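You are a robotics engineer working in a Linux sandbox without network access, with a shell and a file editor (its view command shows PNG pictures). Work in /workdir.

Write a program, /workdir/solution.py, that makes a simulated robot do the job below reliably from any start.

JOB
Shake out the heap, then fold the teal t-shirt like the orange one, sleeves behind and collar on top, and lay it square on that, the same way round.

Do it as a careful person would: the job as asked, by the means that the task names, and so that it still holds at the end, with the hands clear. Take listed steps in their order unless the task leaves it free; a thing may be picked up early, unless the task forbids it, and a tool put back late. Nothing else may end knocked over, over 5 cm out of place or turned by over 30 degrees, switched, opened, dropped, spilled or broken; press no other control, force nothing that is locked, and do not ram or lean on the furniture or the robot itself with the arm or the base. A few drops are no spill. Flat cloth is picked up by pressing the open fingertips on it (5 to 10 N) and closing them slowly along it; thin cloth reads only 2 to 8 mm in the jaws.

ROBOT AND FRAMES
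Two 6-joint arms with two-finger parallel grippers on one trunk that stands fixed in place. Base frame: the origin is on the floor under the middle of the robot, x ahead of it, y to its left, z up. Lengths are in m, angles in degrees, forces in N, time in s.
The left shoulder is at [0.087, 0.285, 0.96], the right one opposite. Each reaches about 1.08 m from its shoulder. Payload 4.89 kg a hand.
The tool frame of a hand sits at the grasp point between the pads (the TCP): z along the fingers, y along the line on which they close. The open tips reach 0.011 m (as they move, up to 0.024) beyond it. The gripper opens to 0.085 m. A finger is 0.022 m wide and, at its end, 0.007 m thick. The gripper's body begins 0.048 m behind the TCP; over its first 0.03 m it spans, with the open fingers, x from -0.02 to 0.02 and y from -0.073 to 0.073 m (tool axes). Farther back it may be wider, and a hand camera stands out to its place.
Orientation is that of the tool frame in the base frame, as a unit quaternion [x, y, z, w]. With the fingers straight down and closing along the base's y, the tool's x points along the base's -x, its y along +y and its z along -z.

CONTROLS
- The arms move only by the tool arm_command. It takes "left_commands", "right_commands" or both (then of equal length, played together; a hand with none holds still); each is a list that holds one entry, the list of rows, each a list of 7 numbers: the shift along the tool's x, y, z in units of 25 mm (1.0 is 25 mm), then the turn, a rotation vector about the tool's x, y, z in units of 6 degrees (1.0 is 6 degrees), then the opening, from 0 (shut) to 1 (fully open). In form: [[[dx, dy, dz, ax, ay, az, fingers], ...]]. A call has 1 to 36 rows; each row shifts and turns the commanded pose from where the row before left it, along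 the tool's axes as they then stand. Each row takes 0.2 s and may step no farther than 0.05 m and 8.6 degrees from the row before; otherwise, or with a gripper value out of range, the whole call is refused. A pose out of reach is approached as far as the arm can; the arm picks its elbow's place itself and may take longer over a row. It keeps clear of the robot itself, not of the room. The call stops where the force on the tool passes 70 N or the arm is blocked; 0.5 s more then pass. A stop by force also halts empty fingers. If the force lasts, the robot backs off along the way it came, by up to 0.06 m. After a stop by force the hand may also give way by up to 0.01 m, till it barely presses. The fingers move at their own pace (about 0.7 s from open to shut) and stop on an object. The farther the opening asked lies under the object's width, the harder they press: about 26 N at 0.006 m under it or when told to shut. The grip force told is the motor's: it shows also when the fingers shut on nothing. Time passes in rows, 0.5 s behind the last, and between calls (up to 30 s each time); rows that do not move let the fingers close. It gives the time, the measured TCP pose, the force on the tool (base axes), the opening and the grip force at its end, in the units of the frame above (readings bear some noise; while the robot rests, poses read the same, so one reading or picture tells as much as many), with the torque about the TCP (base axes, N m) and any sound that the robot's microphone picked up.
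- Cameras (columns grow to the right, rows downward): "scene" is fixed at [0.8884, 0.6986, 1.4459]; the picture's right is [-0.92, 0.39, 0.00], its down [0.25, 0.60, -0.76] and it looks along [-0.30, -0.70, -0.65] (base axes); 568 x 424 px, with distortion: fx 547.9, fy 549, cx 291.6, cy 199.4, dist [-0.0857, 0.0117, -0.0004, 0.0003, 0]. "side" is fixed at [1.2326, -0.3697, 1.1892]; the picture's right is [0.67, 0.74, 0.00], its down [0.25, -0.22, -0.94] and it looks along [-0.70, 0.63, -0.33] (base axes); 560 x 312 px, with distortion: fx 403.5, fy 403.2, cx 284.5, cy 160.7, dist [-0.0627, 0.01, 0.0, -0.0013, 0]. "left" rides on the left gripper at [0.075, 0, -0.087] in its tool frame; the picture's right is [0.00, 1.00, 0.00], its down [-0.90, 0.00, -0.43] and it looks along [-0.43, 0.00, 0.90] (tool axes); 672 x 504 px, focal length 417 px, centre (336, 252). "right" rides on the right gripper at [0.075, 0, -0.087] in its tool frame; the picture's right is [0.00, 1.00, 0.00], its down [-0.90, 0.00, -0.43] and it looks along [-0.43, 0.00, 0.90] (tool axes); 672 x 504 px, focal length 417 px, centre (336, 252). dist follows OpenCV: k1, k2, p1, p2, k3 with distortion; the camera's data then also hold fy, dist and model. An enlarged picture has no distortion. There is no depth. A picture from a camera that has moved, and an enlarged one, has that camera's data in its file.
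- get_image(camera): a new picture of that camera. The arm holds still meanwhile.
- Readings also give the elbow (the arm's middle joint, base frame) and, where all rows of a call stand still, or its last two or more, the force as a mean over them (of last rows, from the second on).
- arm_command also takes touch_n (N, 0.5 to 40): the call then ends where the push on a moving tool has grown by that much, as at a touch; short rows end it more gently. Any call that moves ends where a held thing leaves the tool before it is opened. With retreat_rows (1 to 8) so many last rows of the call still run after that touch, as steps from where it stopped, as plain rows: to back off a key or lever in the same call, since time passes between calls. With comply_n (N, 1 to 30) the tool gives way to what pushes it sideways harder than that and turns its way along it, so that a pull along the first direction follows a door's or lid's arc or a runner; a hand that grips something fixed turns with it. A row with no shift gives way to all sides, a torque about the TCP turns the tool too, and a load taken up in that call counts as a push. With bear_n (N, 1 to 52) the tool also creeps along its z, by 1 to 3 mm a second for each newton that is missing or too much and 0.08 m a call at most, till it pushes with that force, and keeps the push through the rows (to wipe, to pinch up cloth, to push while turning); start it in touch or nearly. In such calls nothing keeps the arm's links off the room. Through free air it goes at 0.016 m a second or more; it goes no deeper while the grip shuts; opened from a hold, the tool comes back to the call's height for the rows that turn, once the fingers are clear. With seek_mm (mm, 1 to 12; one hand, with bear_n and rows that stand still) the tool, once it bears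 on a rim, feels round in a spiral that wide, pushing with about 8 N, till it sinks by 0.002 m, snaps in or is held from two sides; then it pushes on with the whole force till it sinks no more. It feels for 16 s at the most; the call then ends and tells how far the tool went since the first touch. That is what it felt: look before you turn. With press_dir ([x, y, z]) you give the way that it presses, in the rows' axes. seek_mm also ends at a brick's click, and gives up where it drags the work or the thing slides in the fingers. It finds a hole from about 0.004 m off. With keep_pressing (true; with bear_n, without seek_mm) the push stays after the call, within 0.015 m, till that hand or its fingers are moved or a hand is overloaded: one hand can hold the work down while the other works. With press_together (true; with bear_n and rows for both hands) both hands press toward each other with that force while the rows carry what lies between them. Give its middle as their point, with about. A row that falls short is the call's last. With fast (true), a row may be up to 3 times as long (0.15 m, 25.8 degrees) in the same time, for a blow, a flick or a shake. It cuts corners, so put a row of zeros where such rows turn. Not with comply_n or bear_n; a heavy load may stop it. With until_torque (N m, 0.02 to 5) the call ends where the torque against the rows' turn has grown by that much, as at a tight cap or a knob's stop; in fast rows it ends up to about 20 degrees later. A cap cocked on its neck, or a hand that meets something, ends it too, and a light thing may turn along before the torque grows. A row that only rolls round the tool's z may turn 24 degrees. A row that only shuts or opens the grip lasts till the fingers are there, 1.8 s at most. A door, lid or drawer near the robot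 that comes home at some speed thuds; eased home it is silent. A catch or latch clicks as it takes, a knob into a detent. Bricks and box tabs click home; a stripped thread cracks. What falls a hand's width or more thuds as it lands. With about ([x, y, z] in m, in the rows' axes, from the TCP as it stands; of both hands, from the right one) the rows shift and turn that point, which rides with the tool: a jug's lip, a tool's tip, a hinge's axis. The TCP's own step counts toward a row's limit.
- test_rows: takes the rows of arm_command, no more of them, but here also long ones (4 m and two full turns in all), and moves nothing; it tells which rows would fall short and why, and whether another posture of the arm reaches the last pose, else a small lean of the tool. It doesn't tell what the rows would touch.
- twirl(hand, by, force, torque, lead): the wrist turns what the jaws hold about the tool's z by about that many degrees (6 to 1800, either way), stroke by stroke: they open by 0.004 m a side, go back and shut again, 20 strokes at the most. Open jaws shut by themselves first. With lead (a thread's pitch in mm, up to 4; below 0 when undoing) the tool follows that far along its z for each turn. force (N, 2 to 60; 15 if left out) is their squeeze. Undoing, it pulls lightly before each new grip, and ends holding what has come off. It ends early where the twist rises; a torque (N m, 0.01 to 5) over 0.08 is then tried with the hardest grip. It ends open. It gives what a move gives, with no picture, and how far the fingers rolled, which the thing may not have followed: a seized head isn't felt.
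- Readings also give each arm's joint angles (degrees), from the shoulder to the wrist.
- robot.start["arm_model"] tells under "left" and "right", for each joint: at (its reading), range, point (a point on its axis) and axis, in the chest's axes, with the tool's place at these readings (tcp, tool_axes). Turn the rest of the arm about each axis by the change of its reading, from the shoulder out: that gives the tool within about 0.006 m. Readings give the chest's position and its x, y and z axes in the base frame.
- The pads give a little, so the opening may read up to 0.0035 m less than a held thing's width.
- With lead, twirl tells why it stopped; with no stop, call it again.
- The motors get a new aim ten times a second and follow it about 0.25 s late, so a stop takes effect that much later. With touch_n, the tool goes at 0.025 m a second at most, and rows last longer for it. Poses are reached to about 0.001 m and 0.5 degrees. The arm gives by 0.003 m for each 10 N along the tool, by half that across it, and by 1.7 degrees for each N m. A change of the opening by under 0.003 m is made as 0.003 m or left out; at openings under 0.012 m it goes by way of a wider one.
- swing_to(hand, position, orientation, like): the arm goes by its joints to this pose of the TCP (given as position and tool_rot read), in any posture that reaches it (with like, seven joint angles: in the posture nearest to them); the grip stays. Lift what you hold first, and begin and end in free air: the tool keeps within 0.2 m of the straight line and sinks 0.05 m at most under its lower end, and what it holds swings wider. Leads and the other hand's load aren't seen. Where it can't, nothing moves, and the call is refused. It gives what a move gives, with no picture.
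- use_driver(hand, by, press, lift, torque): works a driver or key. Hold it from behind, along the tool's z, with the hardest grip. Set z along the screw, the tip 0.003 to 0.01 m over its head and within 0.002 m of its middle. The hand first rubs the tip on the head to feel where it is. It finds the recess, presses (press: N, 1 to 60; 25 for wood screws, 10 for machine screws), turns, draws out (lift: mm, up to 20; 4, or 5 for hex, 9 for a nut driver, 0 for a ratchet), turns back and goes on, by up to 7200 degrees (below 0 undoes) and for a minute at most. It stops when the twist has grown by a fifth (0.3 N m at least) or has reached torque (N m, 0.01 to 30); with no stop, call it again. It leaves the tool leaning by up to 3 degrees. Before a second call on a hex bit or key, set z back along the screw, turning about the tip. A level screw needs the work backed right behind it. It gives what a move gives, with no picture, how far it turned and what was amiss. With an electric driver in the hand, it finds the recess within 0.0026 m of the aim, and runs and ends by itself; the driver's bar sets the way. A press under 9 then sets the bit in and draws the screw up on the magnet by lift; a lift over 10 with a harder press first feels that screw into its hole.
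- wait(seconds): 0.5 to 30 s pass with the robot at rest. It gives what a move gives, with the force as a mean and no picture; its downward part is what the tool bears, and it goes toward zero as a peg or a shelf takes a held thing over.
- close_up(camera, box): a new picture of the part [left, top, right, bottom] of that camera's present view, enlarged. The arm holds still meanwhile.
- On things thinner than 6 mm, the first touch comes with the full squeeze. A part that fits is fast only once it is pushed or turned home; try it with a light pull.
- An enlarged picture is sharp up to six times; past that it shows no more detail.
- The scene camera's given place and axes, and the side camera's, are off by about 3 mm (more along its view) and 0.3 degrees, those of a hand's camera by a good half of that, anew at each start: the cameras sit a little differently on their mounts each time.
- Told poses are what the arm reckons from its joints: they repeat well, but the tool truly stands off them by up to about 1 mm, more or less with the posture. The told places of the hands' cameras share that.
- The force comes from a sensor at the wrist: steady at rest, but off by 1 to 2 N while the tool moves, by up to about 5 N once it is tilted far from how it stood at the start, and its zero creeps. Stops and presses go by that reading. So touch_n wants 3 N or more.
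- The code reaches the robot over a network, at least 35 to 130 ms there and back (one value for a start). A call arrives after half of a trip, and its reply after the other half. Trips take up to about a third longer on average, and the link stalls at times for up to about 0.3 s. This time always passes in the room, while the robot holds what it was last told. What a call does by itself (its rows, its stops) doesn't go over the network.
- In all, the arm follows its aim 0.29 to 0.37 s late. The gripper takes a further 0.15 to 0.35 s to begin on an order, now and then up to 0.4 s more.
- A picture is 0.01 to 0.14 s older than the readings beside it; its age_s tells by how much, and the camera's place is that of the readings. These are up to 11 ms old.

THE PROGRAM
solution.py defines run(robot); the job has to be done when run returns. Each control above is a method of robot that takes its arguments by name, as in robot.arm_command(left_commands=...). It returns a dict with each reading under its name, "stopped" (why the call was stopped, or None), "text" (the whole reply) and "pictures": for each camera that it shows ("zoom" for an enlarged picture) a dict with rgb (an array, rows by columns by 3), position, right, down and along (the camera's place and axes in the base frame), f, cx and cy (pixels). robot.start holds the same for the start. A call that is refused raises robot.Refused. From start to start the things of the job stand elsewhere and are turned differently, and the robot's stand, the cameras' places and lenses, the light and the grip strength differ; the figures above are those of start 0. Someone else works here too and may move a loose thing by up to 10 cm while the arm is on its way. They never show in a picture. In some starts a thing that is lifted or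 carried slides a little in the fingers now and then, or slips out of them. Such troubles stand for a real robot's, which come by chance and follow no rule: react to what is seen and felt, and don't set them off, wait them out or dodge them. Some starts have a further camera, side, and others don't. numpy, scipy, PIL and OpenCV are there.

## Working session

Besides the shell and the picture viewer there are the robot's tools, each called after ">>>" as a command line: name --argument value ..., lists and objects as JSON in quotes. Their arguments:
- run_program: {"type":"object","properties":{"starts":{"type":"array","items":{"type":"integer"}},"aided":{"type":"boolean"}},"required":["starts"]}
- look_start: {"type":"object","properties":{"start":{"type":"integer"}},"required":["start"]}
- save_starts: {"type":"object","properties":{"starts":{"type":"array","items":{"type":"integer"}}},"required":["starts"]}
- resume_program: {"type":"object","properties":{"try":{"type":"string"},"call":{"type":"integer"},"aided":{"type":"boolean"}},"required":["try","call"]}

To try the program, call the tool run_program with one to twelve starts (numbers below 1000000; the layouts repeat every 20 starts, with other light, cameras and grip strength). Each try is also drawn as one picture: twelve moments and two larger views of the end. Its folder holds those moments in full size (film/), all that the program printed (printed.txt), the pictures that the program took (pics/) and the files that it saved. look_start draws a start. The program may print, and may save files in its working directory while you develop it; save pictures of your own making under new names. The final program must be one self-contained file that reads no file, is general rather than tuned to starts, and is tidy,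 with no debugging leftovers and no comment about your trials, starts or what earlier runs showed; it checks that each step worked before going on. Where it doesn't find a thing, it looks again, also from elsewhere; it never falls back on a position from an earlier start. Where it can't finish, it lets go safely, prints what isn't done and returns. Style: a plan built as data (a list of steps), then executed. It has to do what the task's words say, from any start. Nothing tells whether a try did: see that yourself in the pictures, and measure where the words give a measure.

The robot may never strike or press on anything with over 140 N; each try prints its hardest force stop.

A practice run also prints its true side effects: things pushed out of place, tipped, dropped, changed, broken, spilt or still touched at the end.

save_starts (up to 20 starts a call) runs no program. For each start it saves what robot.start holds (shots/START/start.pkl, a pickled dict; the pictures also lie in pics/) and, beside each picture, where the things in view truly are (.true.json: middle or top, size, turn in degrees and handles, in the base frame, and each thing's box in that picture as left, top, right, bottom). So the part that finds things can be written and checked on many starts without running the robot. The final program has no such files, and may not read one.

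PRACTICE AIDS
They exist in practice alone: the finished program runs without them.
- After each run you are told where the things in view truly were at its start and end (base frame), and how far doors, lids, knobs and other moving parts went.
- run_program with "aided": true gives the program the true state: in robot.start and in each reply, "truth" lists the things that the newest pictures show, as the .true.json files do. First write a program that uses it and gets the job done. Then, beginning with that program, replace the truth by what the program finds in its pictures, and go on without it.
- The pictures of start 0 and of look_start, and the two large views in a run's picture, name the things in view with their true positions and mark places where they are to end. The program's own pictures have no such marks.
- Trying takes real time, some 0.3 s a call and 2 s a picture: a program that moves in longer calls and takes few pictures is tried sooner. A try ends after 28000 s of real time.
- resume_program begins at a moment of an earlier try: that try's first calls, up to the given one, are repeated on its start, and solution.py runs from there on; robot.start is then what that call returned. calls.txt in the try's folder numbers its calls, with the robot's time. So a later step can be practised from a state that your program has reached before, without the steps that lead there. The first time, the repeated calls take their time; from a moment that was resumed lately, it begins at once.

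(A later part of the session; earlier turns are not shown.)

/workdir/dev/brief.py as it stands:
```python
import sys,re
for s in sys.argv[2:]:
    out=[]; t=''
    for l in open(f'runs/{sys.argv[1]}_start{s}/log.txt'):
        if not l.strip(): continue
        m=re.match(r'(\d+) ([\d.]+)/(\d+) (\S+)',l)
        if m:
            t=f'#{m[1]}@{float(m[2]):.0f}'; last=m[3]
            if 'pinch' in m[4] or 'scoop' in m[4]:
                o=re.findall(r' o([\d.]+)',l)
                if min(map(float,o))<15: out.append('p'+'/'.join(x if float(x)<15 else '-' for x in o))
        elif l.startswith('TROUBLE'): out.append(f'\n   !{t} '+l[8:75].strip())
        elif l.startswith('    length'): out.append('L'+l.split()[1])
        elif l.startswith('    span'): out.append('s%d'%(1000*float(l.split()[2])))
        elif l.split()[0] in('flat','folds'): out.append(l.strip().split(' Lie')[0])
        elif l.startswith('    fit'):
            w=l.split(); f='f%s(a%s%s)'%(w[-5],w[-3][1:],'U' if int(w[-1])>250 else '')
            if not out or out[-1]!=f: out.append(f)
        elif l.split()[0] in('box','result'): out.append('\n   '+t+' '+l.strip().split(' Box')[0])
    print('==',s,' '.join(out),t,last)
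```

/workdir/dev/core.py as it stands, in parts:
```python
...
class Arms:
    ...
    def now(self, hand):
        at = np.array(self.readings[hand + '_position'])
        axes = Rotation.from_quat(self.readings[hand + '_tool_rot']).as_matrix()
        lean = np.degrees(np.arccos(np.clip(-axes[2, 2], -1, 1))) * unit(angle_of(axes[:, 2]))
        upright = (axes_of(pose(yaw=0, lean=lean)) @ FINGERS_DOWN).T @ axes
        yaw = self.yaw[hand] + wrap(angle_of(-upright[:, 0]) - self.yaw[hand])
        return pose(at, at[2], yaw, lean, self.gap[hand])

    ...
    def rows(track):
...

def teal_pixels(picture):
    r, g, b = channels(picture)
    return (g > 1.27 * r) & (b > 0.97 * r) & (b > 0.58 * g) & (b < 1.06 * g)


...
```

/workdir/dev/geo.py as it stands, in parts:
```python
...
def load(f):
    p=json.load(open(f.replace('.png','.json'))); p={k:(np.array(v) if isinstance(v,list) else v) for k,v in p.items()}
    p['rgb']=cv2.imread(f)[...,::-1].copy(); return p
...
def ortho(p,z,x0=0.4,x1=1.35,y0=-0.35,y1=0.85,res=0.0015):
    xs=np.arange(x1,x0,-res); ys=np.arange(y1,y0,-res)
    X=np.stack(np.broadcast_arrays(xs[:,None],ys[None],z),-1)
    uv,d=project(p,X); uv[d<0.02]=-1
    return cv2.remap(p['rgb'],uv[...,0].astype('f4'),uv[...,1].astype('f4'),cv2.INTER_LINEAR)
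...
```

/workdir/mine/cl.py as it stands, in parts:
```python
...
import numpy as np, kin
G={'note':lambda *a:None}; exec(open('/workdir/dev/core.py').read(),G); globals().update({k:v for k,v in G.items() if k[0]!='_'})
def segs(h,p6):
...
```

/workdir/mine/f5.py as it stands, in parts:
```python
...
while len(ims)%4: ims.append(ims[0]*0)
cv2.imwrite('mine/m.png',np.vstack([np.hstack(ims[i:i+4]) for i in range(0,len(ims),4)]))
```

```bash
cd /workdir; sed -i "s/if 'pinch' in m\[4\] or 'scoop' in m\[4\]:/if m[4].endswith(('pinch','scoop','sweep')):/" dev/brief.py; sed -i "s/elif l.split()\[0\] in('flat','folds')/elif l.split()[0]=='short': out.append('SHORT'+t+':'+l.split()[1])\n        elif l.split()[0] in('flat','folds')/" dev/brief.py; python3 dev/brief.py 012 0 1 2 4 5 6 7 9 11 13 14 19
```

```text
== 0 L0.202 L0.416 fnone(a.065) 
   !#24@41 Trouble('no sleeve lies free') p7.1/- L0.432 fnone(a.054) 
   !#41@81 Trouble('no sleeve lies free') p-/8.0 L0.404 fnone(a.056) 
   !#58@121 Trouble('no sleeve lies free') p4.1/- L0.441 f10.1(a.084) p3.6/3.2 s393 f4.0(a.152U) flat 4.8 [0.445 0.02  0.029] p3.2/5.6 s405 f2.6(a.156) flat 3.5 [0.458 0.017 0.023] p4.8/5.2 p4.1/6.9 s415 f0.1(a.154U) flat 1.0 [0.475 0.01  0.012] f0.1(a.154U) flat 1.0 [0.475 0.01  0.012] 
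   !#113@276 TimeUp() #113@276 3913
== 1 L0.208 L0.408 f5.8(a.067) SHORT#26@43:0.152 
   !#26@43 Trouble('a hand did not get where it was sent') SHORT#27@45:0.082 p8.7/- L0.319 L0.44 fnone(a.071) 
   !#51@95 Trouble('no sleeve lies free') p6.7/- L0.452 fnone(a.069) 
   !#68@130 Trouble('no sleeve lies free') p3.9/- L0.407 fnone(a.071) 
   !#85@164 Trouble('no sleeve lies free') p3.9/- L0.427 fnone(a.06) 
   !#102@204 Trouble('no sleeve lies free') p3.6/- L0.371 L0.38 L0.345 fnone(a.057) 
   !#135@264 Trouble('no sleeve lies free') 
   !#141@275 TimeUp() #141@275 4107
== 2 L0.232 L0.468 f0.9(a.102) p3.2/3.2 s388 f0.3(a.131) flat 9.0 [0.375 0.015 0.063] p3.2/4.8 s314 f6.0(a.129U) flat 9.0 [0.39  0.029 0.038] p3.2/2.3 SHORT#45@100:0.009 p3.7/3.7 s427 f-0.1(a.15) flat 0.6 [0.479 0.004 0.007] p3.2/3.7 s404 f1.8(a.158U) flat 0.2 [0.466 0.003 0.005] f1.8(a.158U) flat 0.2 [0.466 0.003 0.005] p3.2/3.7 s434 folds 0.002 [-0.002  0.164] [0.013 0.483] [0.016 0.485] p3.7/3.7 
   #83@209 box [0.758, 0.127, 90.0, 0.476, 0.214, 0.975] p2.3/2.8 SHORT#86@217:0.009 
   #90@225 box [0.761, 0.171, 91.0, 0.358, 0.232, 0.929] p3.7/4.4 SHORT#93@233:0.009 
   #97@241 box [0.771, -0.018, 92.5, 0.256, 0.245, 0.916] 
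   #105@256 box [0.759, 0.101, 0.0, 0.256, 0.24, 0.917] p7.1/- 
   #114@275 result [0.009, -0.008, -1.5, 0.229, 0.243, 0.861] 
   !#116@277 TimeUp() #116@277 3995
== 4 L0.207 L0.459 fnone(a.099) 
   !#24@43 Trouble('no sleeve lies free') p-/0.0 SHORT#31@56:0.021 
   !#32@58 Missed('the fingers shut on no cloth') p3.7/- L0.459 fnone(a.082) 
   !#48@94 Trouble('no sleeve lies free') p-/6.3 L0.423 fnone(a.096) 
   !#65@132 Trouble('no sleeve lies free') p5.2/- L0.471 fnone(a.074) 
   !#82@164 Trouble('no sleeve lies free') p8.1/- L0.275 L0.417 fnone(a.057U) 
   !#107@219 Trouble('no sleeve lies free') p7.0/- L0.473 f3.1(a.106) p3.0/2.2 s406 
   !#130@276 TimeUp() #130@276 3924
== 5 L0.229 L0.449 f0.7(a.101) p3.3/3.3 s375 f0.5(a.127) flat 6.1 [0.402 0.011 0.044] p3.0/3.3 s397 f2.9(a.145U) flat 0.5 [0.46  0.006 0.006] f2.9(a.145U) flat 0.5 [0.46  0.006 0.006] p3.3/3.3 s430 folds 0.002 [0.002 0.164] [0.015 0.476] [0.02  0.478] p3.3/3.7 
   #56@131 box [0.755, 0.131, 89.5, 0.472, 0.215, 0.973] p6.7/6.3 
   #63@152 box [0.758, 0.165, 90.5, 0.372, 0.228, 0.933] p4.1/6.7 
   #70@174 box [0.767, -0.049, 91.0, 0.255, 0.235, 0.93] 
   #78@189 box [0.758, 0.094, 3.0, 0.253, 0.232, 0.905] p7.8/- 
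   #87@208 result [0.0, -0.01, 1.5, 0.234, 0.228, 0.895] 
   #95@218 result [-0.001, -0.011, 0.5, 0.236, 0.226, 0.892] 
   #101@226 result [0.0, -0.008, 1.0, 0.237, 0.226, 0.89] #103@227 3367
== 6 L0.212 L0.459 f11.7(a.098) p2.7/2.0 s396 f2.3(a.156) flat 1.4 [0.455 0.016 0.03 ] p2.7/3.2 s400 f2.8(a.154U) flat 0.2 [0.467 0.01  0.013] f2.8(a.154U) flat 0.2 [0.467 0.01  0.013] p6.5/3.2 s437 folds 0.003 [-0.005  0.162] [0.014 0.475] [0.016 0.476] p3.6/3.2 
   #56@146 box [0.766, 0.134, 90.5, 0.476, 0.213, 0.975] p4.1/4.4 
   #63@161 box [0.769, 0.157, 92.5, 0.393, 0.218, 0.949] p8.0/8.8 
   #70@182 box [0.796, -0.093, 89.5, 0.256, 0.238, 0.938] 
   #74@186 box [0.797, -0.093, 90.5, 0.256, 0.238, 0.941] p9.2/- 
   #83@208 result [0.008, -0.003, -2.0, 0.234, 0.241, 0.818] 
   #91@218 result [0.007, -0.003, -1.5, 0.235, 0.238, 0.822] 
   #97@226 result [0.006, -0.002, -1.5, 0.236, 0.239, 0.819] #99@228 3282
== 7 L0.231 L0.442 f6.2(a.087) p3.6/2.4 s279 f1.0(a.108) flat 9.0 [0.309 0.079 0.097] p7.2/7.6 SHORT#38@83:0.165 
   !#38@83 Trouble('a hand did not get where it was sent') L0.503 fnone(a.083) 
   !#49@104 Trouble('no sleeve lies free') p4.4/- L0.513 f2.4(a.111U) p3.6/4.4 s404 f2.2(a.16U) flat 1.1 [0.465 0.003 0.004] f2.2(a.16U) flat 1.1 [0.465 0.003 0.004] p3.6/4.0 s442 folds 0.003 [-0.003  0.175] [0.012 0.489] [0.03  0.495] p4.0/4.4 
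   #89@211 box [0.752, 0.124, 88.0, 0.483, 0.214, 0.969] p7.6/6.8 SHORT#93@225:0.104 
   !#93@225 Trouble('stopped in row 5 (left hand): the held thing left the tool #94@227 3530
== 9 L0.222 L0.469 f1.5(a.103) p3.6/3.2 s404 f-0.2(a.138) flat 4.1 [0.421 0.022 0.053] p4.0/5.8 s405 f1.0(a.148U) flat 7.3 [0.467 0.007 0.009] p6.5/2.5 p7.2/8.3 s432 f1.3(a.149) flat 1.3 [0.479 0.006 0.009] p3.2/4.7 s403 f2.1(a.161U) flat 0.0 [0.474 0.004 0.005] f2.1(a.161U) flat 0.0 [0.474 0.004 0.005] p3.6/7.6 s441 folds 0.001 [-0.007  0.161] [0.011 0.482] [0.013 0.484] p4.3/3.6 
   #83@226 box [0.761, 0.119, 88.5, 0.477, 0.21, 0.97] p5.0/7.6 
   #90@246 box [0.764, 0.15, 91.0, 0.385, 0.217, 0.95] p8.3/7.9 
   #97@268 box [0.784, -0.08, 86.5, 0.238, 0.233, 0.935] 
   !#100@276 TimeUp() #100@276 4071
== 11 L0.225 L0.466 f1.9(a.104) p3.2/2.4 s396 f1.0(a.137) flat 3.9 [0.425 0.019 0.042] p2.8/4.3 s404 f0.6(a.149U) flat 0.8 [0.469 0.007 0.008] f0.6(a.149U) flat 0.8 [0.469 0.007 0.008] p3.2/3.6 s443 folds 0.003 [-0.008  0.164] [0.01  0.478] [0.018 0.482] p3.6/3.2 
   #56@144 box [0.773, 0.121, 90.5, 0.479, 0.21, 0.977] p3.6/2.4 
   #63@163 box [0.773, 0.157, 91.5, 0.387, 0.223, 0.932] SHORT#65@166:0.009 p2.8/7.1 
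   #70@184 box [0.793, -0.069, 90.0, 0.24, 0.248, 0.892] 
   #74@189 box [0.792, -0.07, 89.0, 0.241, 0.247, 0.893] p7.6/- 
   #83@210 result [0.006, -0.003, 0.0, 0.233, 0.242, 0.878] 
   #91@220 result [0.005, -0.003, 0.0, 0.234, 0.242, 0.88] 
   #97@227 result [0.005, -0.003, 0.5, 0.234, 0.242, 0.881] #99@229 3383
== 13 L0.23 L0.442 f7.9(a.088) p3.6/2.8 s349 f0.9(a.113) flat 9.0 [0.321 0.013 0.091] p5.6/4.8 p3.6/5.6 s408 f2.3(a.147U) flat 0.9 [0.471 0.003 0.006] f2.3(a.147U) flat 0.9 [0.471 0.003 0.006] p3.2/6.4 s434 folds 0.002 [0.001 0.168] [0.011 0.48 ] [0.023 0.484] p3.6/4.8 
   #66@171 box [0.755, 0.12, 89.0, 0.476, 0.207, 0.974] p6.4/5.6 
   #73@191 box [0.761, 0.16, 90.0, 0.37, 0.212, 0.966] p3.6/5.2 
   #80@212 box [0.772, -0.035, 88.0, 0.24, 0.231, 0.927] 
   #84@217 box [0.772, -0.035, 87.5, 0.24, 0.231, 0.93] p6.8/- 
   #93@237 result [0.004, -0.015, 3.5, 0.24, 0.241, 0.791] 
   #101@246 result [0.003, -0.006, 0.0, 0.241, 0.243, 0.789] 
   #107@254 result [0.001, -0.006, 1.0, 0.242, 0.243, 0.79] #109@256 4066
== 14 L0.234 L0.466 f2.6(a.099) p3.2/1.6 s399 f2.3(a.149) flat 4.4 [0.447 0.006 0.021] p2.8/2.8 s404 f1.4(a.146U) flat 9.0 [0.422 0.014 0.047] p5.3/3.2 p3.7/3.7 s417 f1.3(a.151) flat 0.1 [0.481 0.003 0.003] p3.2/5.5 s393 f2.9(a.159U) flat 1.0 [0.466 0.006 0.009] f2.9(a.159U) flat 1.0 [0.466 0.006 0.009] p3.2/3.7 s435 folds 0.002 [-0.008  0.164] [0.008 0.483] [0.017 0.487] p5.5/6.4 
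   #83@228 box [0.766, 0.117, 90.0, 0.48, 0.214, 0.97] p4.8/5.5 
   #90@249 box [0.78, 0.154, 93.5, 0.383, 0.243, 0.876] p4.8/7.1 
   #97@270 box [0.802, -0.074, 90.0, 0.258, 0.25, 0.905] 
   !#100@279 TimeUp() #100@279 3924
== 19 L0.225 L0.462 f1.3(a.104) p3.2/3.2 s393 f0.7(a.137) flat 3.5 [0.421 0.02  0.05 ] p2.9/7.2 s405 f0.8(a.153U) flat 0.2 [0.474 0.01  0.01 ] f0.8(a.153U) flat 0.2 [0.474 0.01  0.01 ] p3.2/3.6 s432 folds 0.001 [-0.006  0.166] [0.01  0.476] [0.019 0.477] p3.6/3.2 
   #56@148 box [0.763, 0.129, 91.5, 0.476, 0.215, 0.972] p6.5/7.6 
   #63@170 box [0.766, 0.156, 92.5, 0.391, 0.22, 0.96] p5.8/8.3 
   #70@192 box [0.795, -0.083, 90.0, 0.248, 0.236, 0.931] 
   #78@206 box [0.765, 0.092, -2.0, 0.244, 0.227, 0.921] p7.2/- 
   #87@224 result [0.011, -0.011, 1.5, 0.22, 0.232, 0.872] 
   #95@233 result [0.008, -0.008, 2.0, 0.223, 0.228, 0.876] 
   #101@241 result [0.005, -0.007, 2.5, 0.225, 0.227, 0.878] #103@243 3837
```

```bash
cd /workdir; cat > mine/o2.py <<'E'
"""per start: ortho crops of the named looks, centred on the cloth.  usage: RUN pattern size res starts..."""
import sys,glob,re; sys.path.insert(0,'dev'); import geo,cv2,numpy as np
G={'note':lambda *a:None}; exec(open('dev/core.py').read(),G)
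run,pat,size,res=sys.argv[1],sys.argv[2],float(sys.argv[3]),float(sys.argv[4]); rows=[]
for s in sys.argv[5:]:
    s,*sel=s.split(':'); ims=[]
    fs=[f for f in sorted(glob.glob(f'runs/{run}_start{s}/c*look_left.png')) if re.search(pat,f)]
    if sel: fs=[fs[int(i)] for i in sel[0].split(',') if -len(fs)<=int(i)<len(fs)]
    for f in fs:
        p=geo.load(f); z=.797 if p['position'][1]>.45 else .75
        v=G['View'](p,G['teal_pixels'],z); c=(v.points.min(0)+v.points.max(0))/2 if len(v.points) else [.78,.6]; c=np.round(c,3)
        n=int(size/res)
        im=geo.ortho(p,z,c[0]-size/2,c[0]+size/2,c[1]-size/2,c[1]+size/2,res)[:n,:n,::-1].astype('f4')
        im=np.clip(im*125/np.median(im[n//3:2*n//3,n//3:2*n//3,1]),0,255).astype('u1')
        cv2.putText(im,s+' '+f.split('/')[-1][1:4],(2,12),0,.45,(0,0,255),1); ims.append(im)
    if ims: rows.append(np.hstack(ims))
W=max(max(r.shape[1] for r in rows),1500); packed=[]
for r in rows:
    if packed and packed[-1].shape[1]+r.shape[1]<=W: packed[-1]=np.hstack([packed[-1],r])
    else: packed.append(r)
W=max(r.shape[1] for r in packed)
cv2.imwrite('mine/m.png',np.vstack([np.pad(r,((0,0),(0,W-r.shape[1]),(0,0))) for r in packed]))
E
python3 mine/o2.py 012 'see_folded|square' 0.42 0.0014 2:1,2,3,4 5:1,2,3,4,6 6:1,2,3,4,6 11:1,2,3,4,6 13:1,2,3,4,6 19:1,2,3,4,6
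```

```text
(no output)
```

View /workdir/mine/m.png

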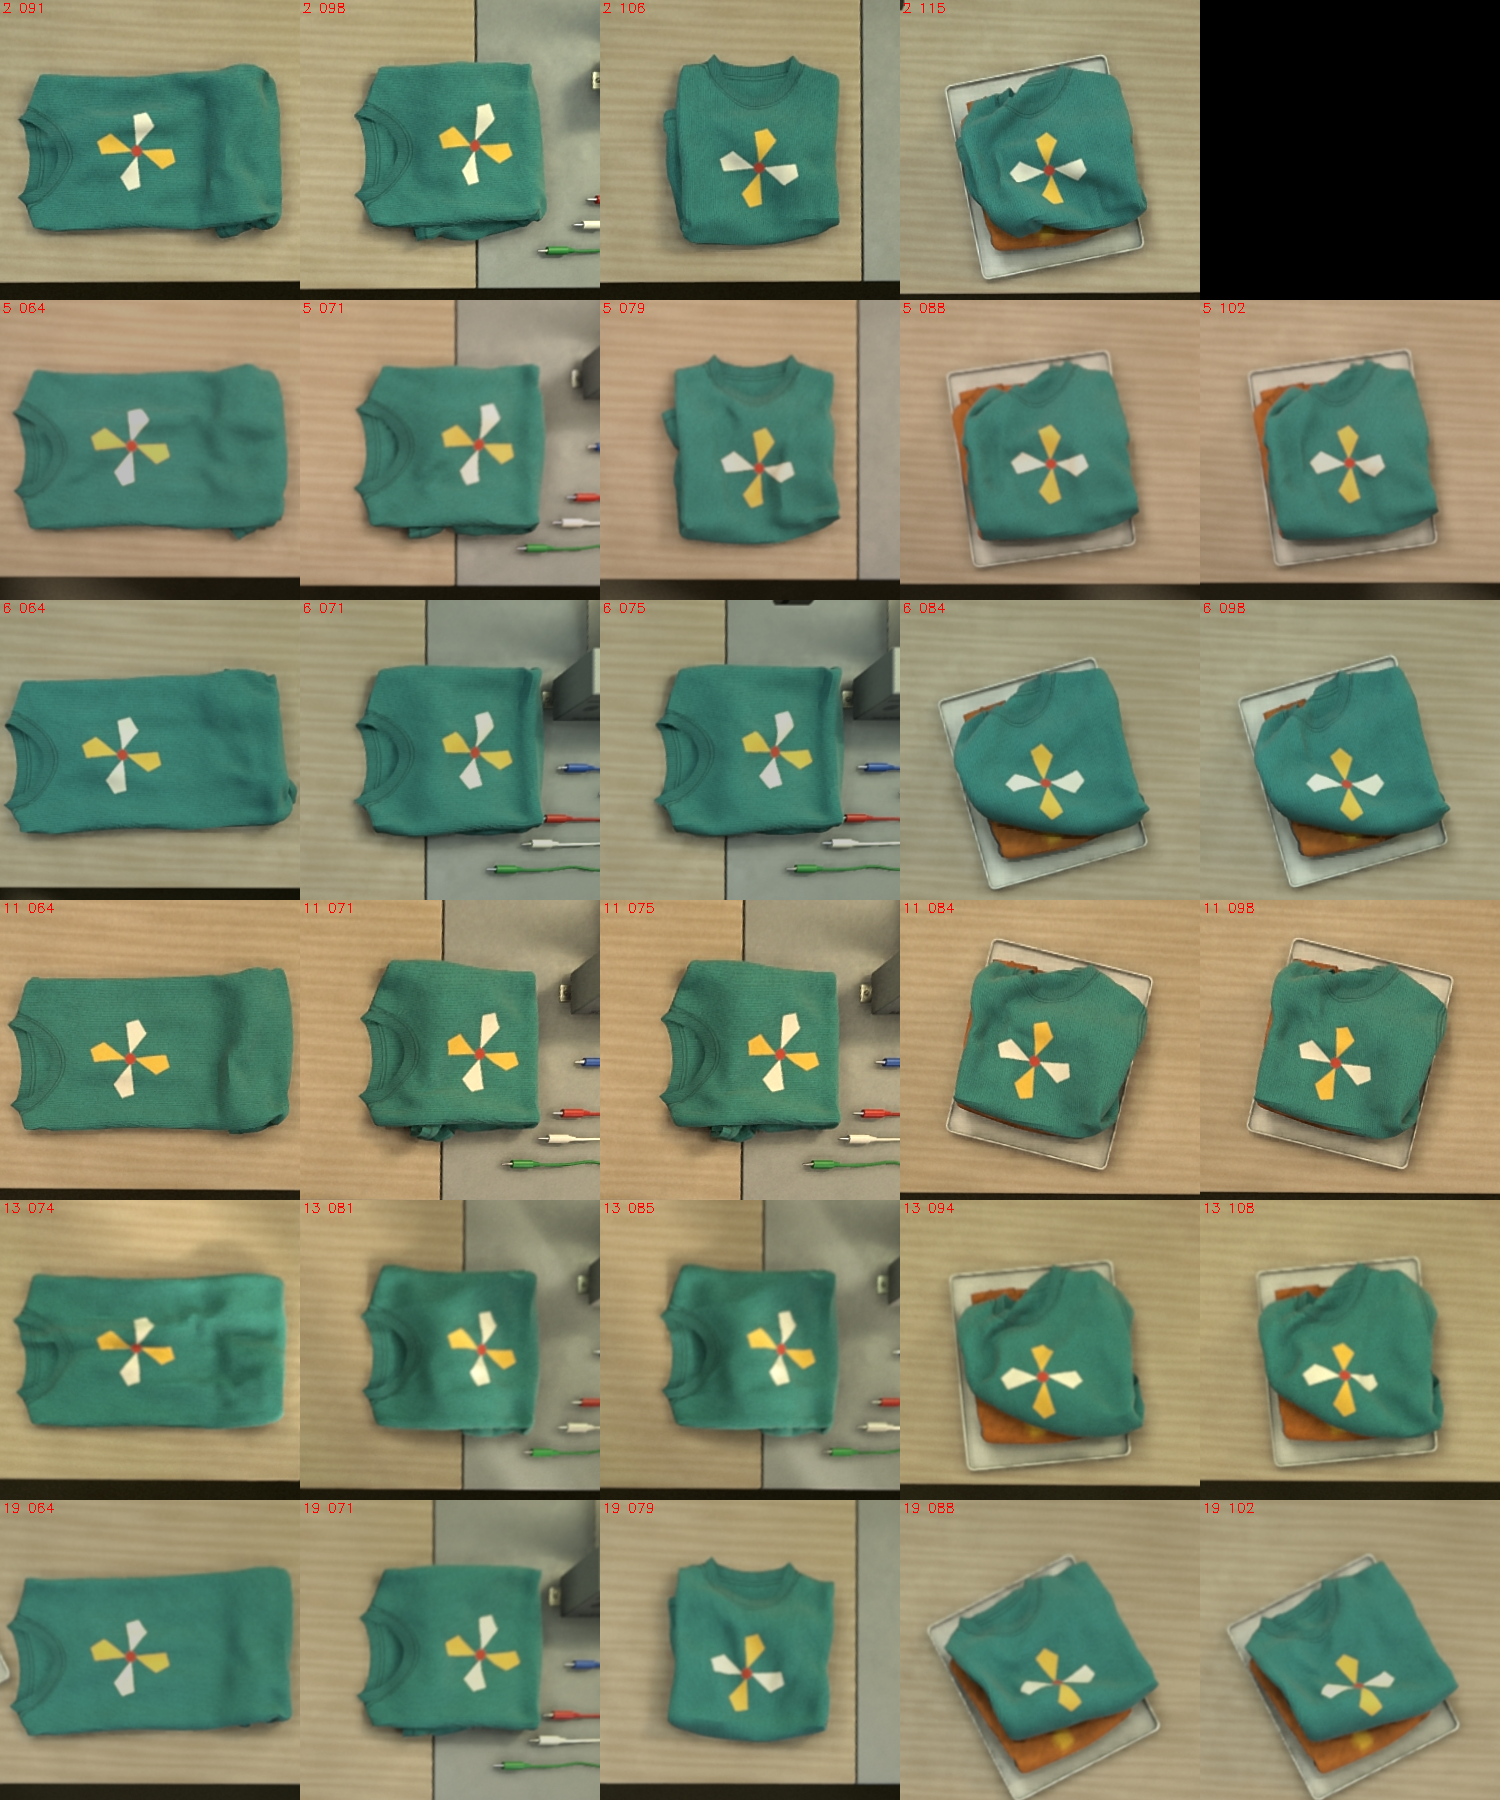

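```bash
cd /workdir; cat > mine/g.py <<'E'
import sys,glob,cv2,numpy as np
n,w=int(sys.argv[1]),int(sys.argv[2]); ims=[]
for pat in sys.argv[3:]:
    for f in sorted(glob.glob(pat)):
        im=cv2.imread(f); im=cv2.resize(im,(w,w*3//4),interpolation=cv2.INTER_AREA); cv2.putText(im,f.replace('runs/','')[:28],(2,12),0,.42,(0,255,255),1); ims.append(im)
while len(ims)%n: ims.append(ims[0]*0)
cv2.imwrite('mine/m.png',np.vstack([np.hstack(ims[i:i+n]) for i in range(0,len(ims),n)]))
E
A=""; for s in 5 13 19 6; do A="$A runs/012_start$s/c*lay_on_pile_scene.png $(ls runs/012_start$s/c*side_view_left.png | head -1)"; done; python3 mine/g.py 3 500 $A; which gcc cc g++ clang; python3 -c "import numba" ; python3 -c "import mujoco"
```

```text
which: no gcc in (/usr/local/sbin:/usr/local/bin:/usr/sbin:/usr/bin:/sbin:/bin)
which: no cc in (/usr/local/sbin:/usr/local/bin:/usr/sbin:/usr/bin:/sbin:/bin)
which: no g++ in (/usr/local/sbin:/usr/local/bin:/usr/sbin:/usr/bin:/sbin:/bin)
which: no clang in (/usr/local/sbin:/usr/local/bin:/usr/sbin:/usr/bin:/sbin:/bin)
Traceback (most recent call last):
  File "<string>", line 1, in <module>
    import numba
ModuleNotFoundError: No module named 'numba'
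```

View /workdir/mine/m.png

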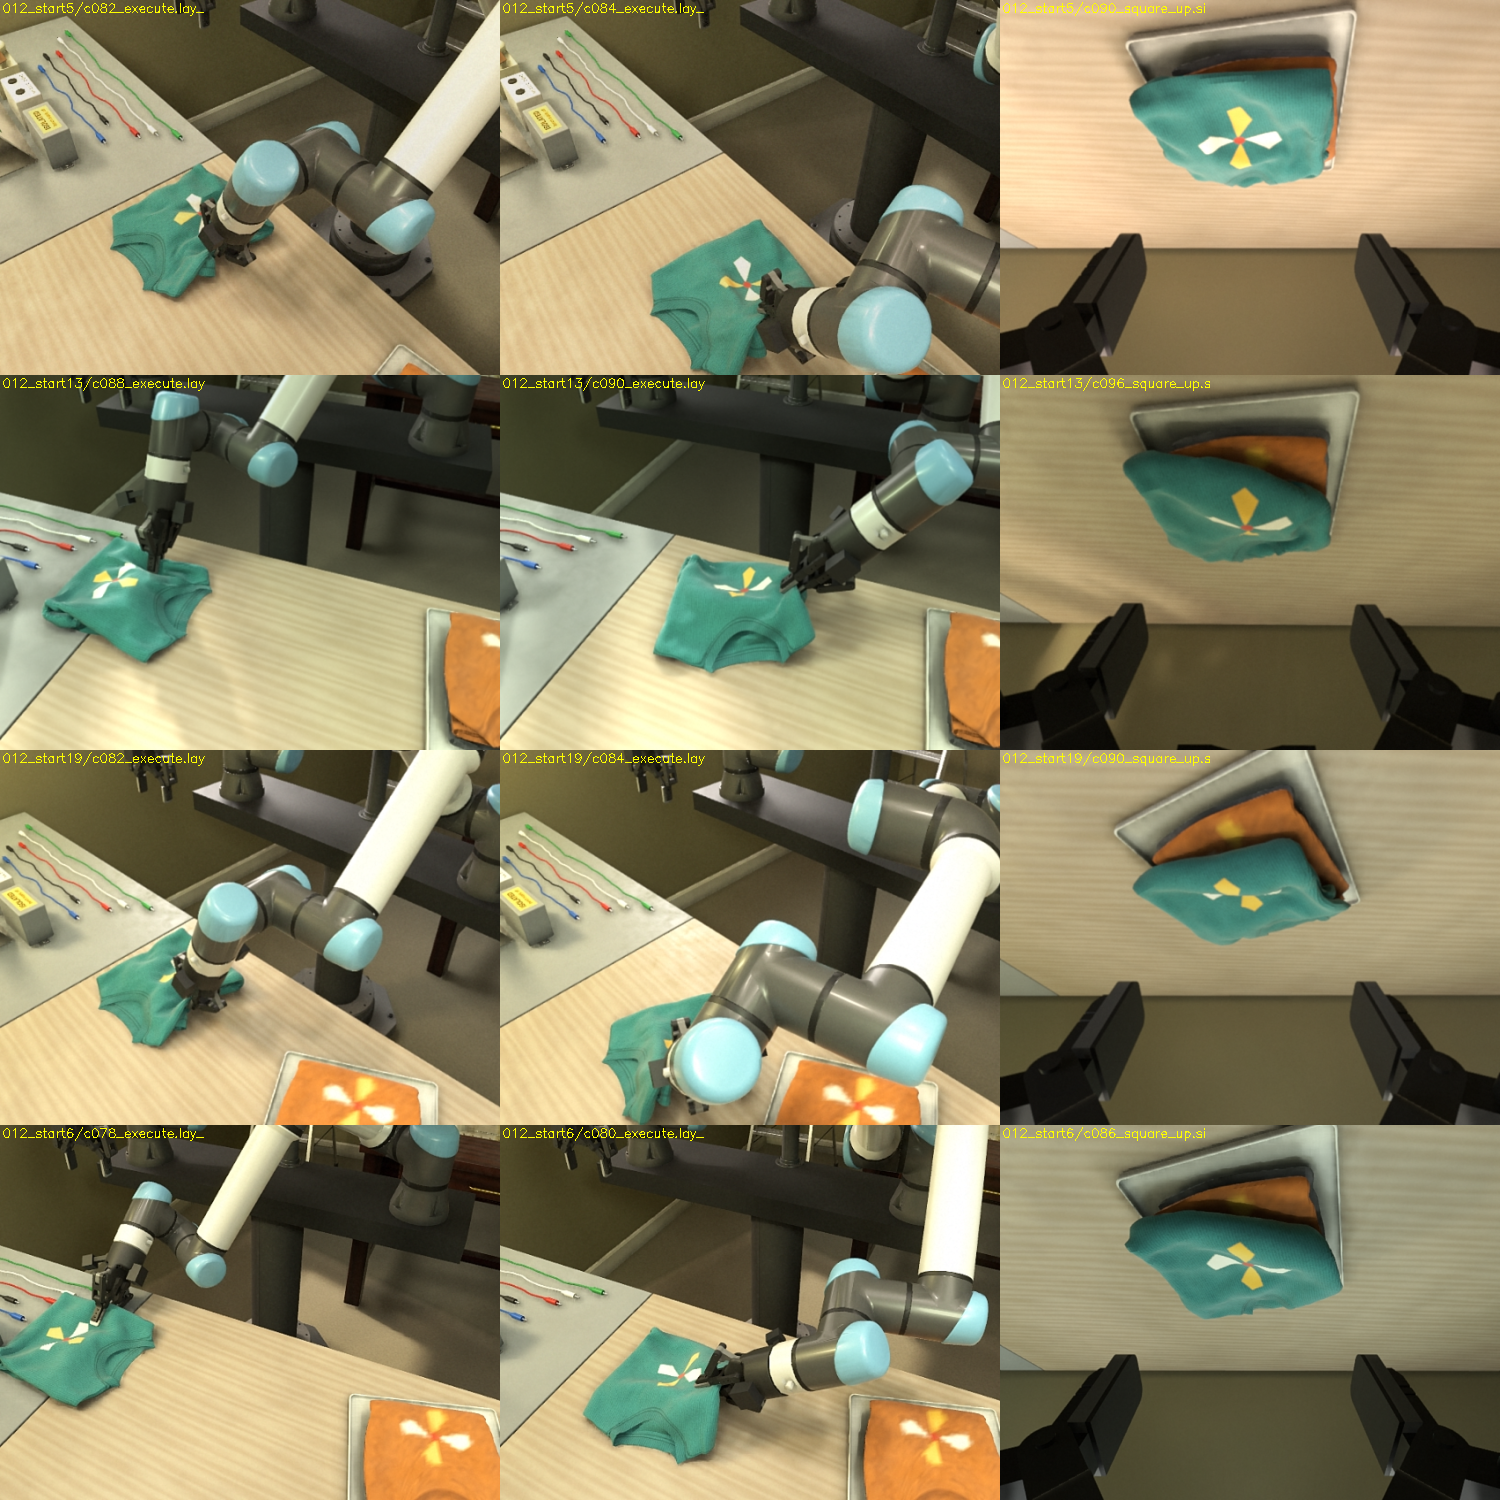

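```bash
cd /workdir; cat > mine/sheet2.py <<'E'
"""a single heavy sheet dragged by one grip over a step (pile at the origin, collar toward +x)"""
import numpy as np, scipy.sparse as sp, cv2
from scipy.spatial.transform import Rotation as Rot
U=lambda a: np.array([np.cos(np.radians(a)),np.sin(np.radians(a))])
class Sheet:
    def __init__(s,mid,ahead,c=.035,shear=.2,mu=.5,L=.245,W=.215,h=.0122,mup=None):
        s.nx,s.ny=nx,ny=int(round(L/h))+1,int(round(W/h))+1
        a,b=np.meshgrid(np.linspace(-L/2,L/2,nx),np.linspace(-W/2,W/2,ny),indexing='ij'); s.uv=np.c_[a.ravel(),b.ravel()]
        s.x=np.c_[mid+s.uv@np.array([U(ahead),U(ahead+90)]),np.full(nx*ny,.004)]; s.v=0*s.x; s.m=.1/(nx*ny); s.mu=mu; s.mup=mup or mu
        I=np.arange(nx*ny).reshape(nx,ny); P=lambda a,b:np.c_[a.ravel(),b.ravel()]
        st=np.r_[P(I[:-1],I[1:]),P(I[:,:-1],I[:,1:])]; dg=np.r_[P(I[:-1,:-1],I[1:,1:]),P(I[1:,:-1],I[:-1,1:])]
        E=np.r_[st,dg]; s.k=np.r_[np.full(len(st),400.),np.full(len(dg),400.*shear)]
        n=len(E); s.D=sp.csr_matrix((np.r_[np.ones(n),-np.ones(n)],(np.r_[np.arange(n),np.arange(n)],np.r_[E[:,1],E[:,0]]))); s.DT=s.D.T.tocsr(); s.l=np.linalg.norm(s.D@s.x,axis=1)
        d2=lambda n: sp.diags([1.,-2,1],[0,1,2],(n-2,n)); d1=lambda n: sp.diags([-1.,1],[0,1],(n-1,n))
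        A=sp.vstack([sp.kron(d2(nx),sp.eye(ny)),sp.kron(sp.eye(nx),d2(ny)),1.41*sp.kron(d1(nx),d1(ny))])
        s.Q=(A.T@A*(.98/(L*W)*c**3/h**2)).tocsr(); s.held=None; s.shots=[]; s.I=I
    def sdf(s,x):
        r=.014; q=np.abs(x)-[.118-r,.105-r,.045-r]; o=np.maximum(q,0); ln=np.linalg.norm(o,axis=1)+1e-9
        d=ln+np.minimum(q.max(1),0)-r; n=o*np.sign(x)/ln[:,None]
        q2=np.abs(x)-[.144,.119,.006]; o2=np.maximum(q2,0); l2=np.linalg.norm(o2,axis=1)+1e-9; d2=l2-.006
        t=d2<d; d=np.where(t,d2,d); n[t]=(o2*np.sign(x)/l2[:,None])[t]
        return d-.004,n
    def grip(s,uv,yaw,r=.017):
        d=np.linalg.norm(s.uv-uv,axis=1); s.held=np.nonzero(d<r)[0]
        p=s.x[s.held].mean(0); s.g=np.r_[p,yaw,0]; s.loc=(s.x[s.held]-p)@s.R(s.g); return p
    @staticmethod
    def R(g): return Rot.from_euler('ZY',[g[3],-g[4]],degrees=True).as_matrix()   # yaw = direction of pull, pitch up
    def step(s,dt,target=None):
        e=s.D@s.x; ln=np.sqrt((e*e).sum(1)); f=-(s.DT@(e*(s.k*(1-s.l/ln))[:,None]))-s.Q@s.x
        f-=s.DT@(s.D@s.v)*.01
        v=(s.v+dt*f/s.m)*(1-dt*2); v[:,2]-=9.8*dt
        d,n=s.sdf(s.x)
        for dd,nn,mu in ((d,n,s.mup),(s.x[:,2]-.004,np.array([[0,0,1.]]),s.mu)):
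            vn=(v*nn).sum(1); push=np.maximum(-np.maximum(dd,-1e-4)/dt*np.where(dd<0,.3,1)-vn,0); vt=v-vn[:,None]*nn; sp_=np.sqrt((vt*vt).sum(1))+1e-12
            v+=push[:,None]*nn-vt*np.minimum(1,mu*push/sp_)[:,None]
        if target is not None: v[s.held]=(target-s.x[s.held])/dt
        s.v=v; s.x=s.x+dt*v
    def go(s,g,speed=.15,dt=4e-4):
        g=np.array(g,float); T=max(np.linalg.norm(g[:3]-s.g[:3])/speed,np.abs(g[3:]-s.g[3:]).max()/120,.02); n=int(T/.02)+1
        for i in range(n):
            a=s.x[s.held].copy(); gi=s.g+(g-s.g)*(i+1)/n; b=gi[:3]+s.loc@s.R(gi).T; m=int(T/n/dt)+1
            for j in range(m): s.step(dt,a+(b-a)*(j+1)/m)
        s.g=g
    def settle(s,T=.5,dt=4e-4):
        for _ in range(int(T/dt)): s.step(dt)
    def shot(s,tag=''):
        res=.002; im=np.full((230,230,3),235,np.uint8); c=s.x[:,:2].mean(0); c=c if np.linalg.norm(c)>.06 else 0*c
        px=lambda p:np.round(np.c_[115-(p[:,1]-c[1])/res,115-(p[:,0]-c[0])/res]).astype(np.int32)
        cv2.fillPoly(im,[px(np.array([[.118,.105],[.118,-.105],[-.118,-.105],[-.118,.105]]))],(40,130,240))
        I=s.I; q=np.stack([I[:-1,:-1],I[1:,:-1],I[1:,1:],I[:-1,1:]],-1).reshape(-1,4); X=s.x[q]; n=np.cross(X[:,2]-X[:,0],X[:,3]-X[:,1]); n/=np.linalg.norm(n,axis=1)[:,None]
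        m=np.zeros(im.shape[:2],np.uint8)
        for i in np.argsort(X[:,:,2].mean(1)):
            b=.55+.45*n[i]@[.5,.5,.7]; cv2.fillPoly(im,[px(X[i])],(150*b,170*b,40) if n[i,2]>0 else (60,60,200)); cv2.fillPoly(m,[px(X[i])],1)
        (_,_),(w,h),ang=cv2.minAreaRect(np.argwhere(m).astype(np.float32)); fill=m.sum()/((w+1)*(h+1))
        cv2.putText(im,tag,(2,11),0,.38,(0,0,0),1); cv2.putText(im,'%d %d f%.2f z%d'%(w*2,h*2,fill,1000*s.x[:,2].max()),(2,225),0,.4,(0,0,0),1); s.shots.append(im)
def sled(uv,way,rise,tag,pitch=40,run=.42,over=0,**kw):
    uv=np.array(uv); s=Sheet(-run*U(way),0,**kw); p=s.grip(uv,way); end=p[:2]+run*U(way)
    G=lambda back,z,pi=pitch: [*(end-back*U(way)),z,way,pi]
    # how far the grip is from its end when it meets the pile
    meet=min(abs((end[k]+np.sign(U(way)[k])*[.118,.105][k])/(U(way)[k]+1e-9)) for k in (0,1) if abs(U(way)[k])>.1)
    s.go(G(run-.03,min(rise,.05))); s.go(G(meet+.12,min(rise,.06))); s.go(G(meet+.02,.045+rise)); s.shot(tag)
    s.go(G(meet-.06,.045+rise)); s.shot(); s.go(G(.04-over,.045+rise)); s.shot(); s.go(G(.005,.062,20)); s.go(G(0,.056,10)); s.settle(); s.shot()
    return np.hstack(s.shots)
def many(jobs,cols=2):
    from multiprocessing import Pool
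    with Pool(2) as p: ims=p.starmap(call,jobs)
    while len(ims)%cols: ims.append(ims[0]*0)
    cv2.imwrite('/workdir/mine/m.png',np.vstack([np.hstack(ims[i:i+cols]) for i in range(0,len(ims),cols)]))
def call(f,a,k): return f(*a,**k)
E
cat > mine/s1.py <<'E'
import os; os.environ['OMP_NUM_THREADS']='1'
from sheet2 import *
J=[]
for c in (.03,.045):
    for sh in (.02,.2):
        J+=[(sled,((0,.1),90,.055,f'mid .055 c{c} sh{sh}'),dict(c=c,shear=sh)),(sled,((-.112,.098),139,.03,f'corner .03 c{c} sh{sh}'),dict(c=c,shear=sh,run=.5))]
many(J)
E
cd mine; time python3 s1.py
```

```text
real	0m11.024s
user	0m20.203s
sys	0m0.105s
```

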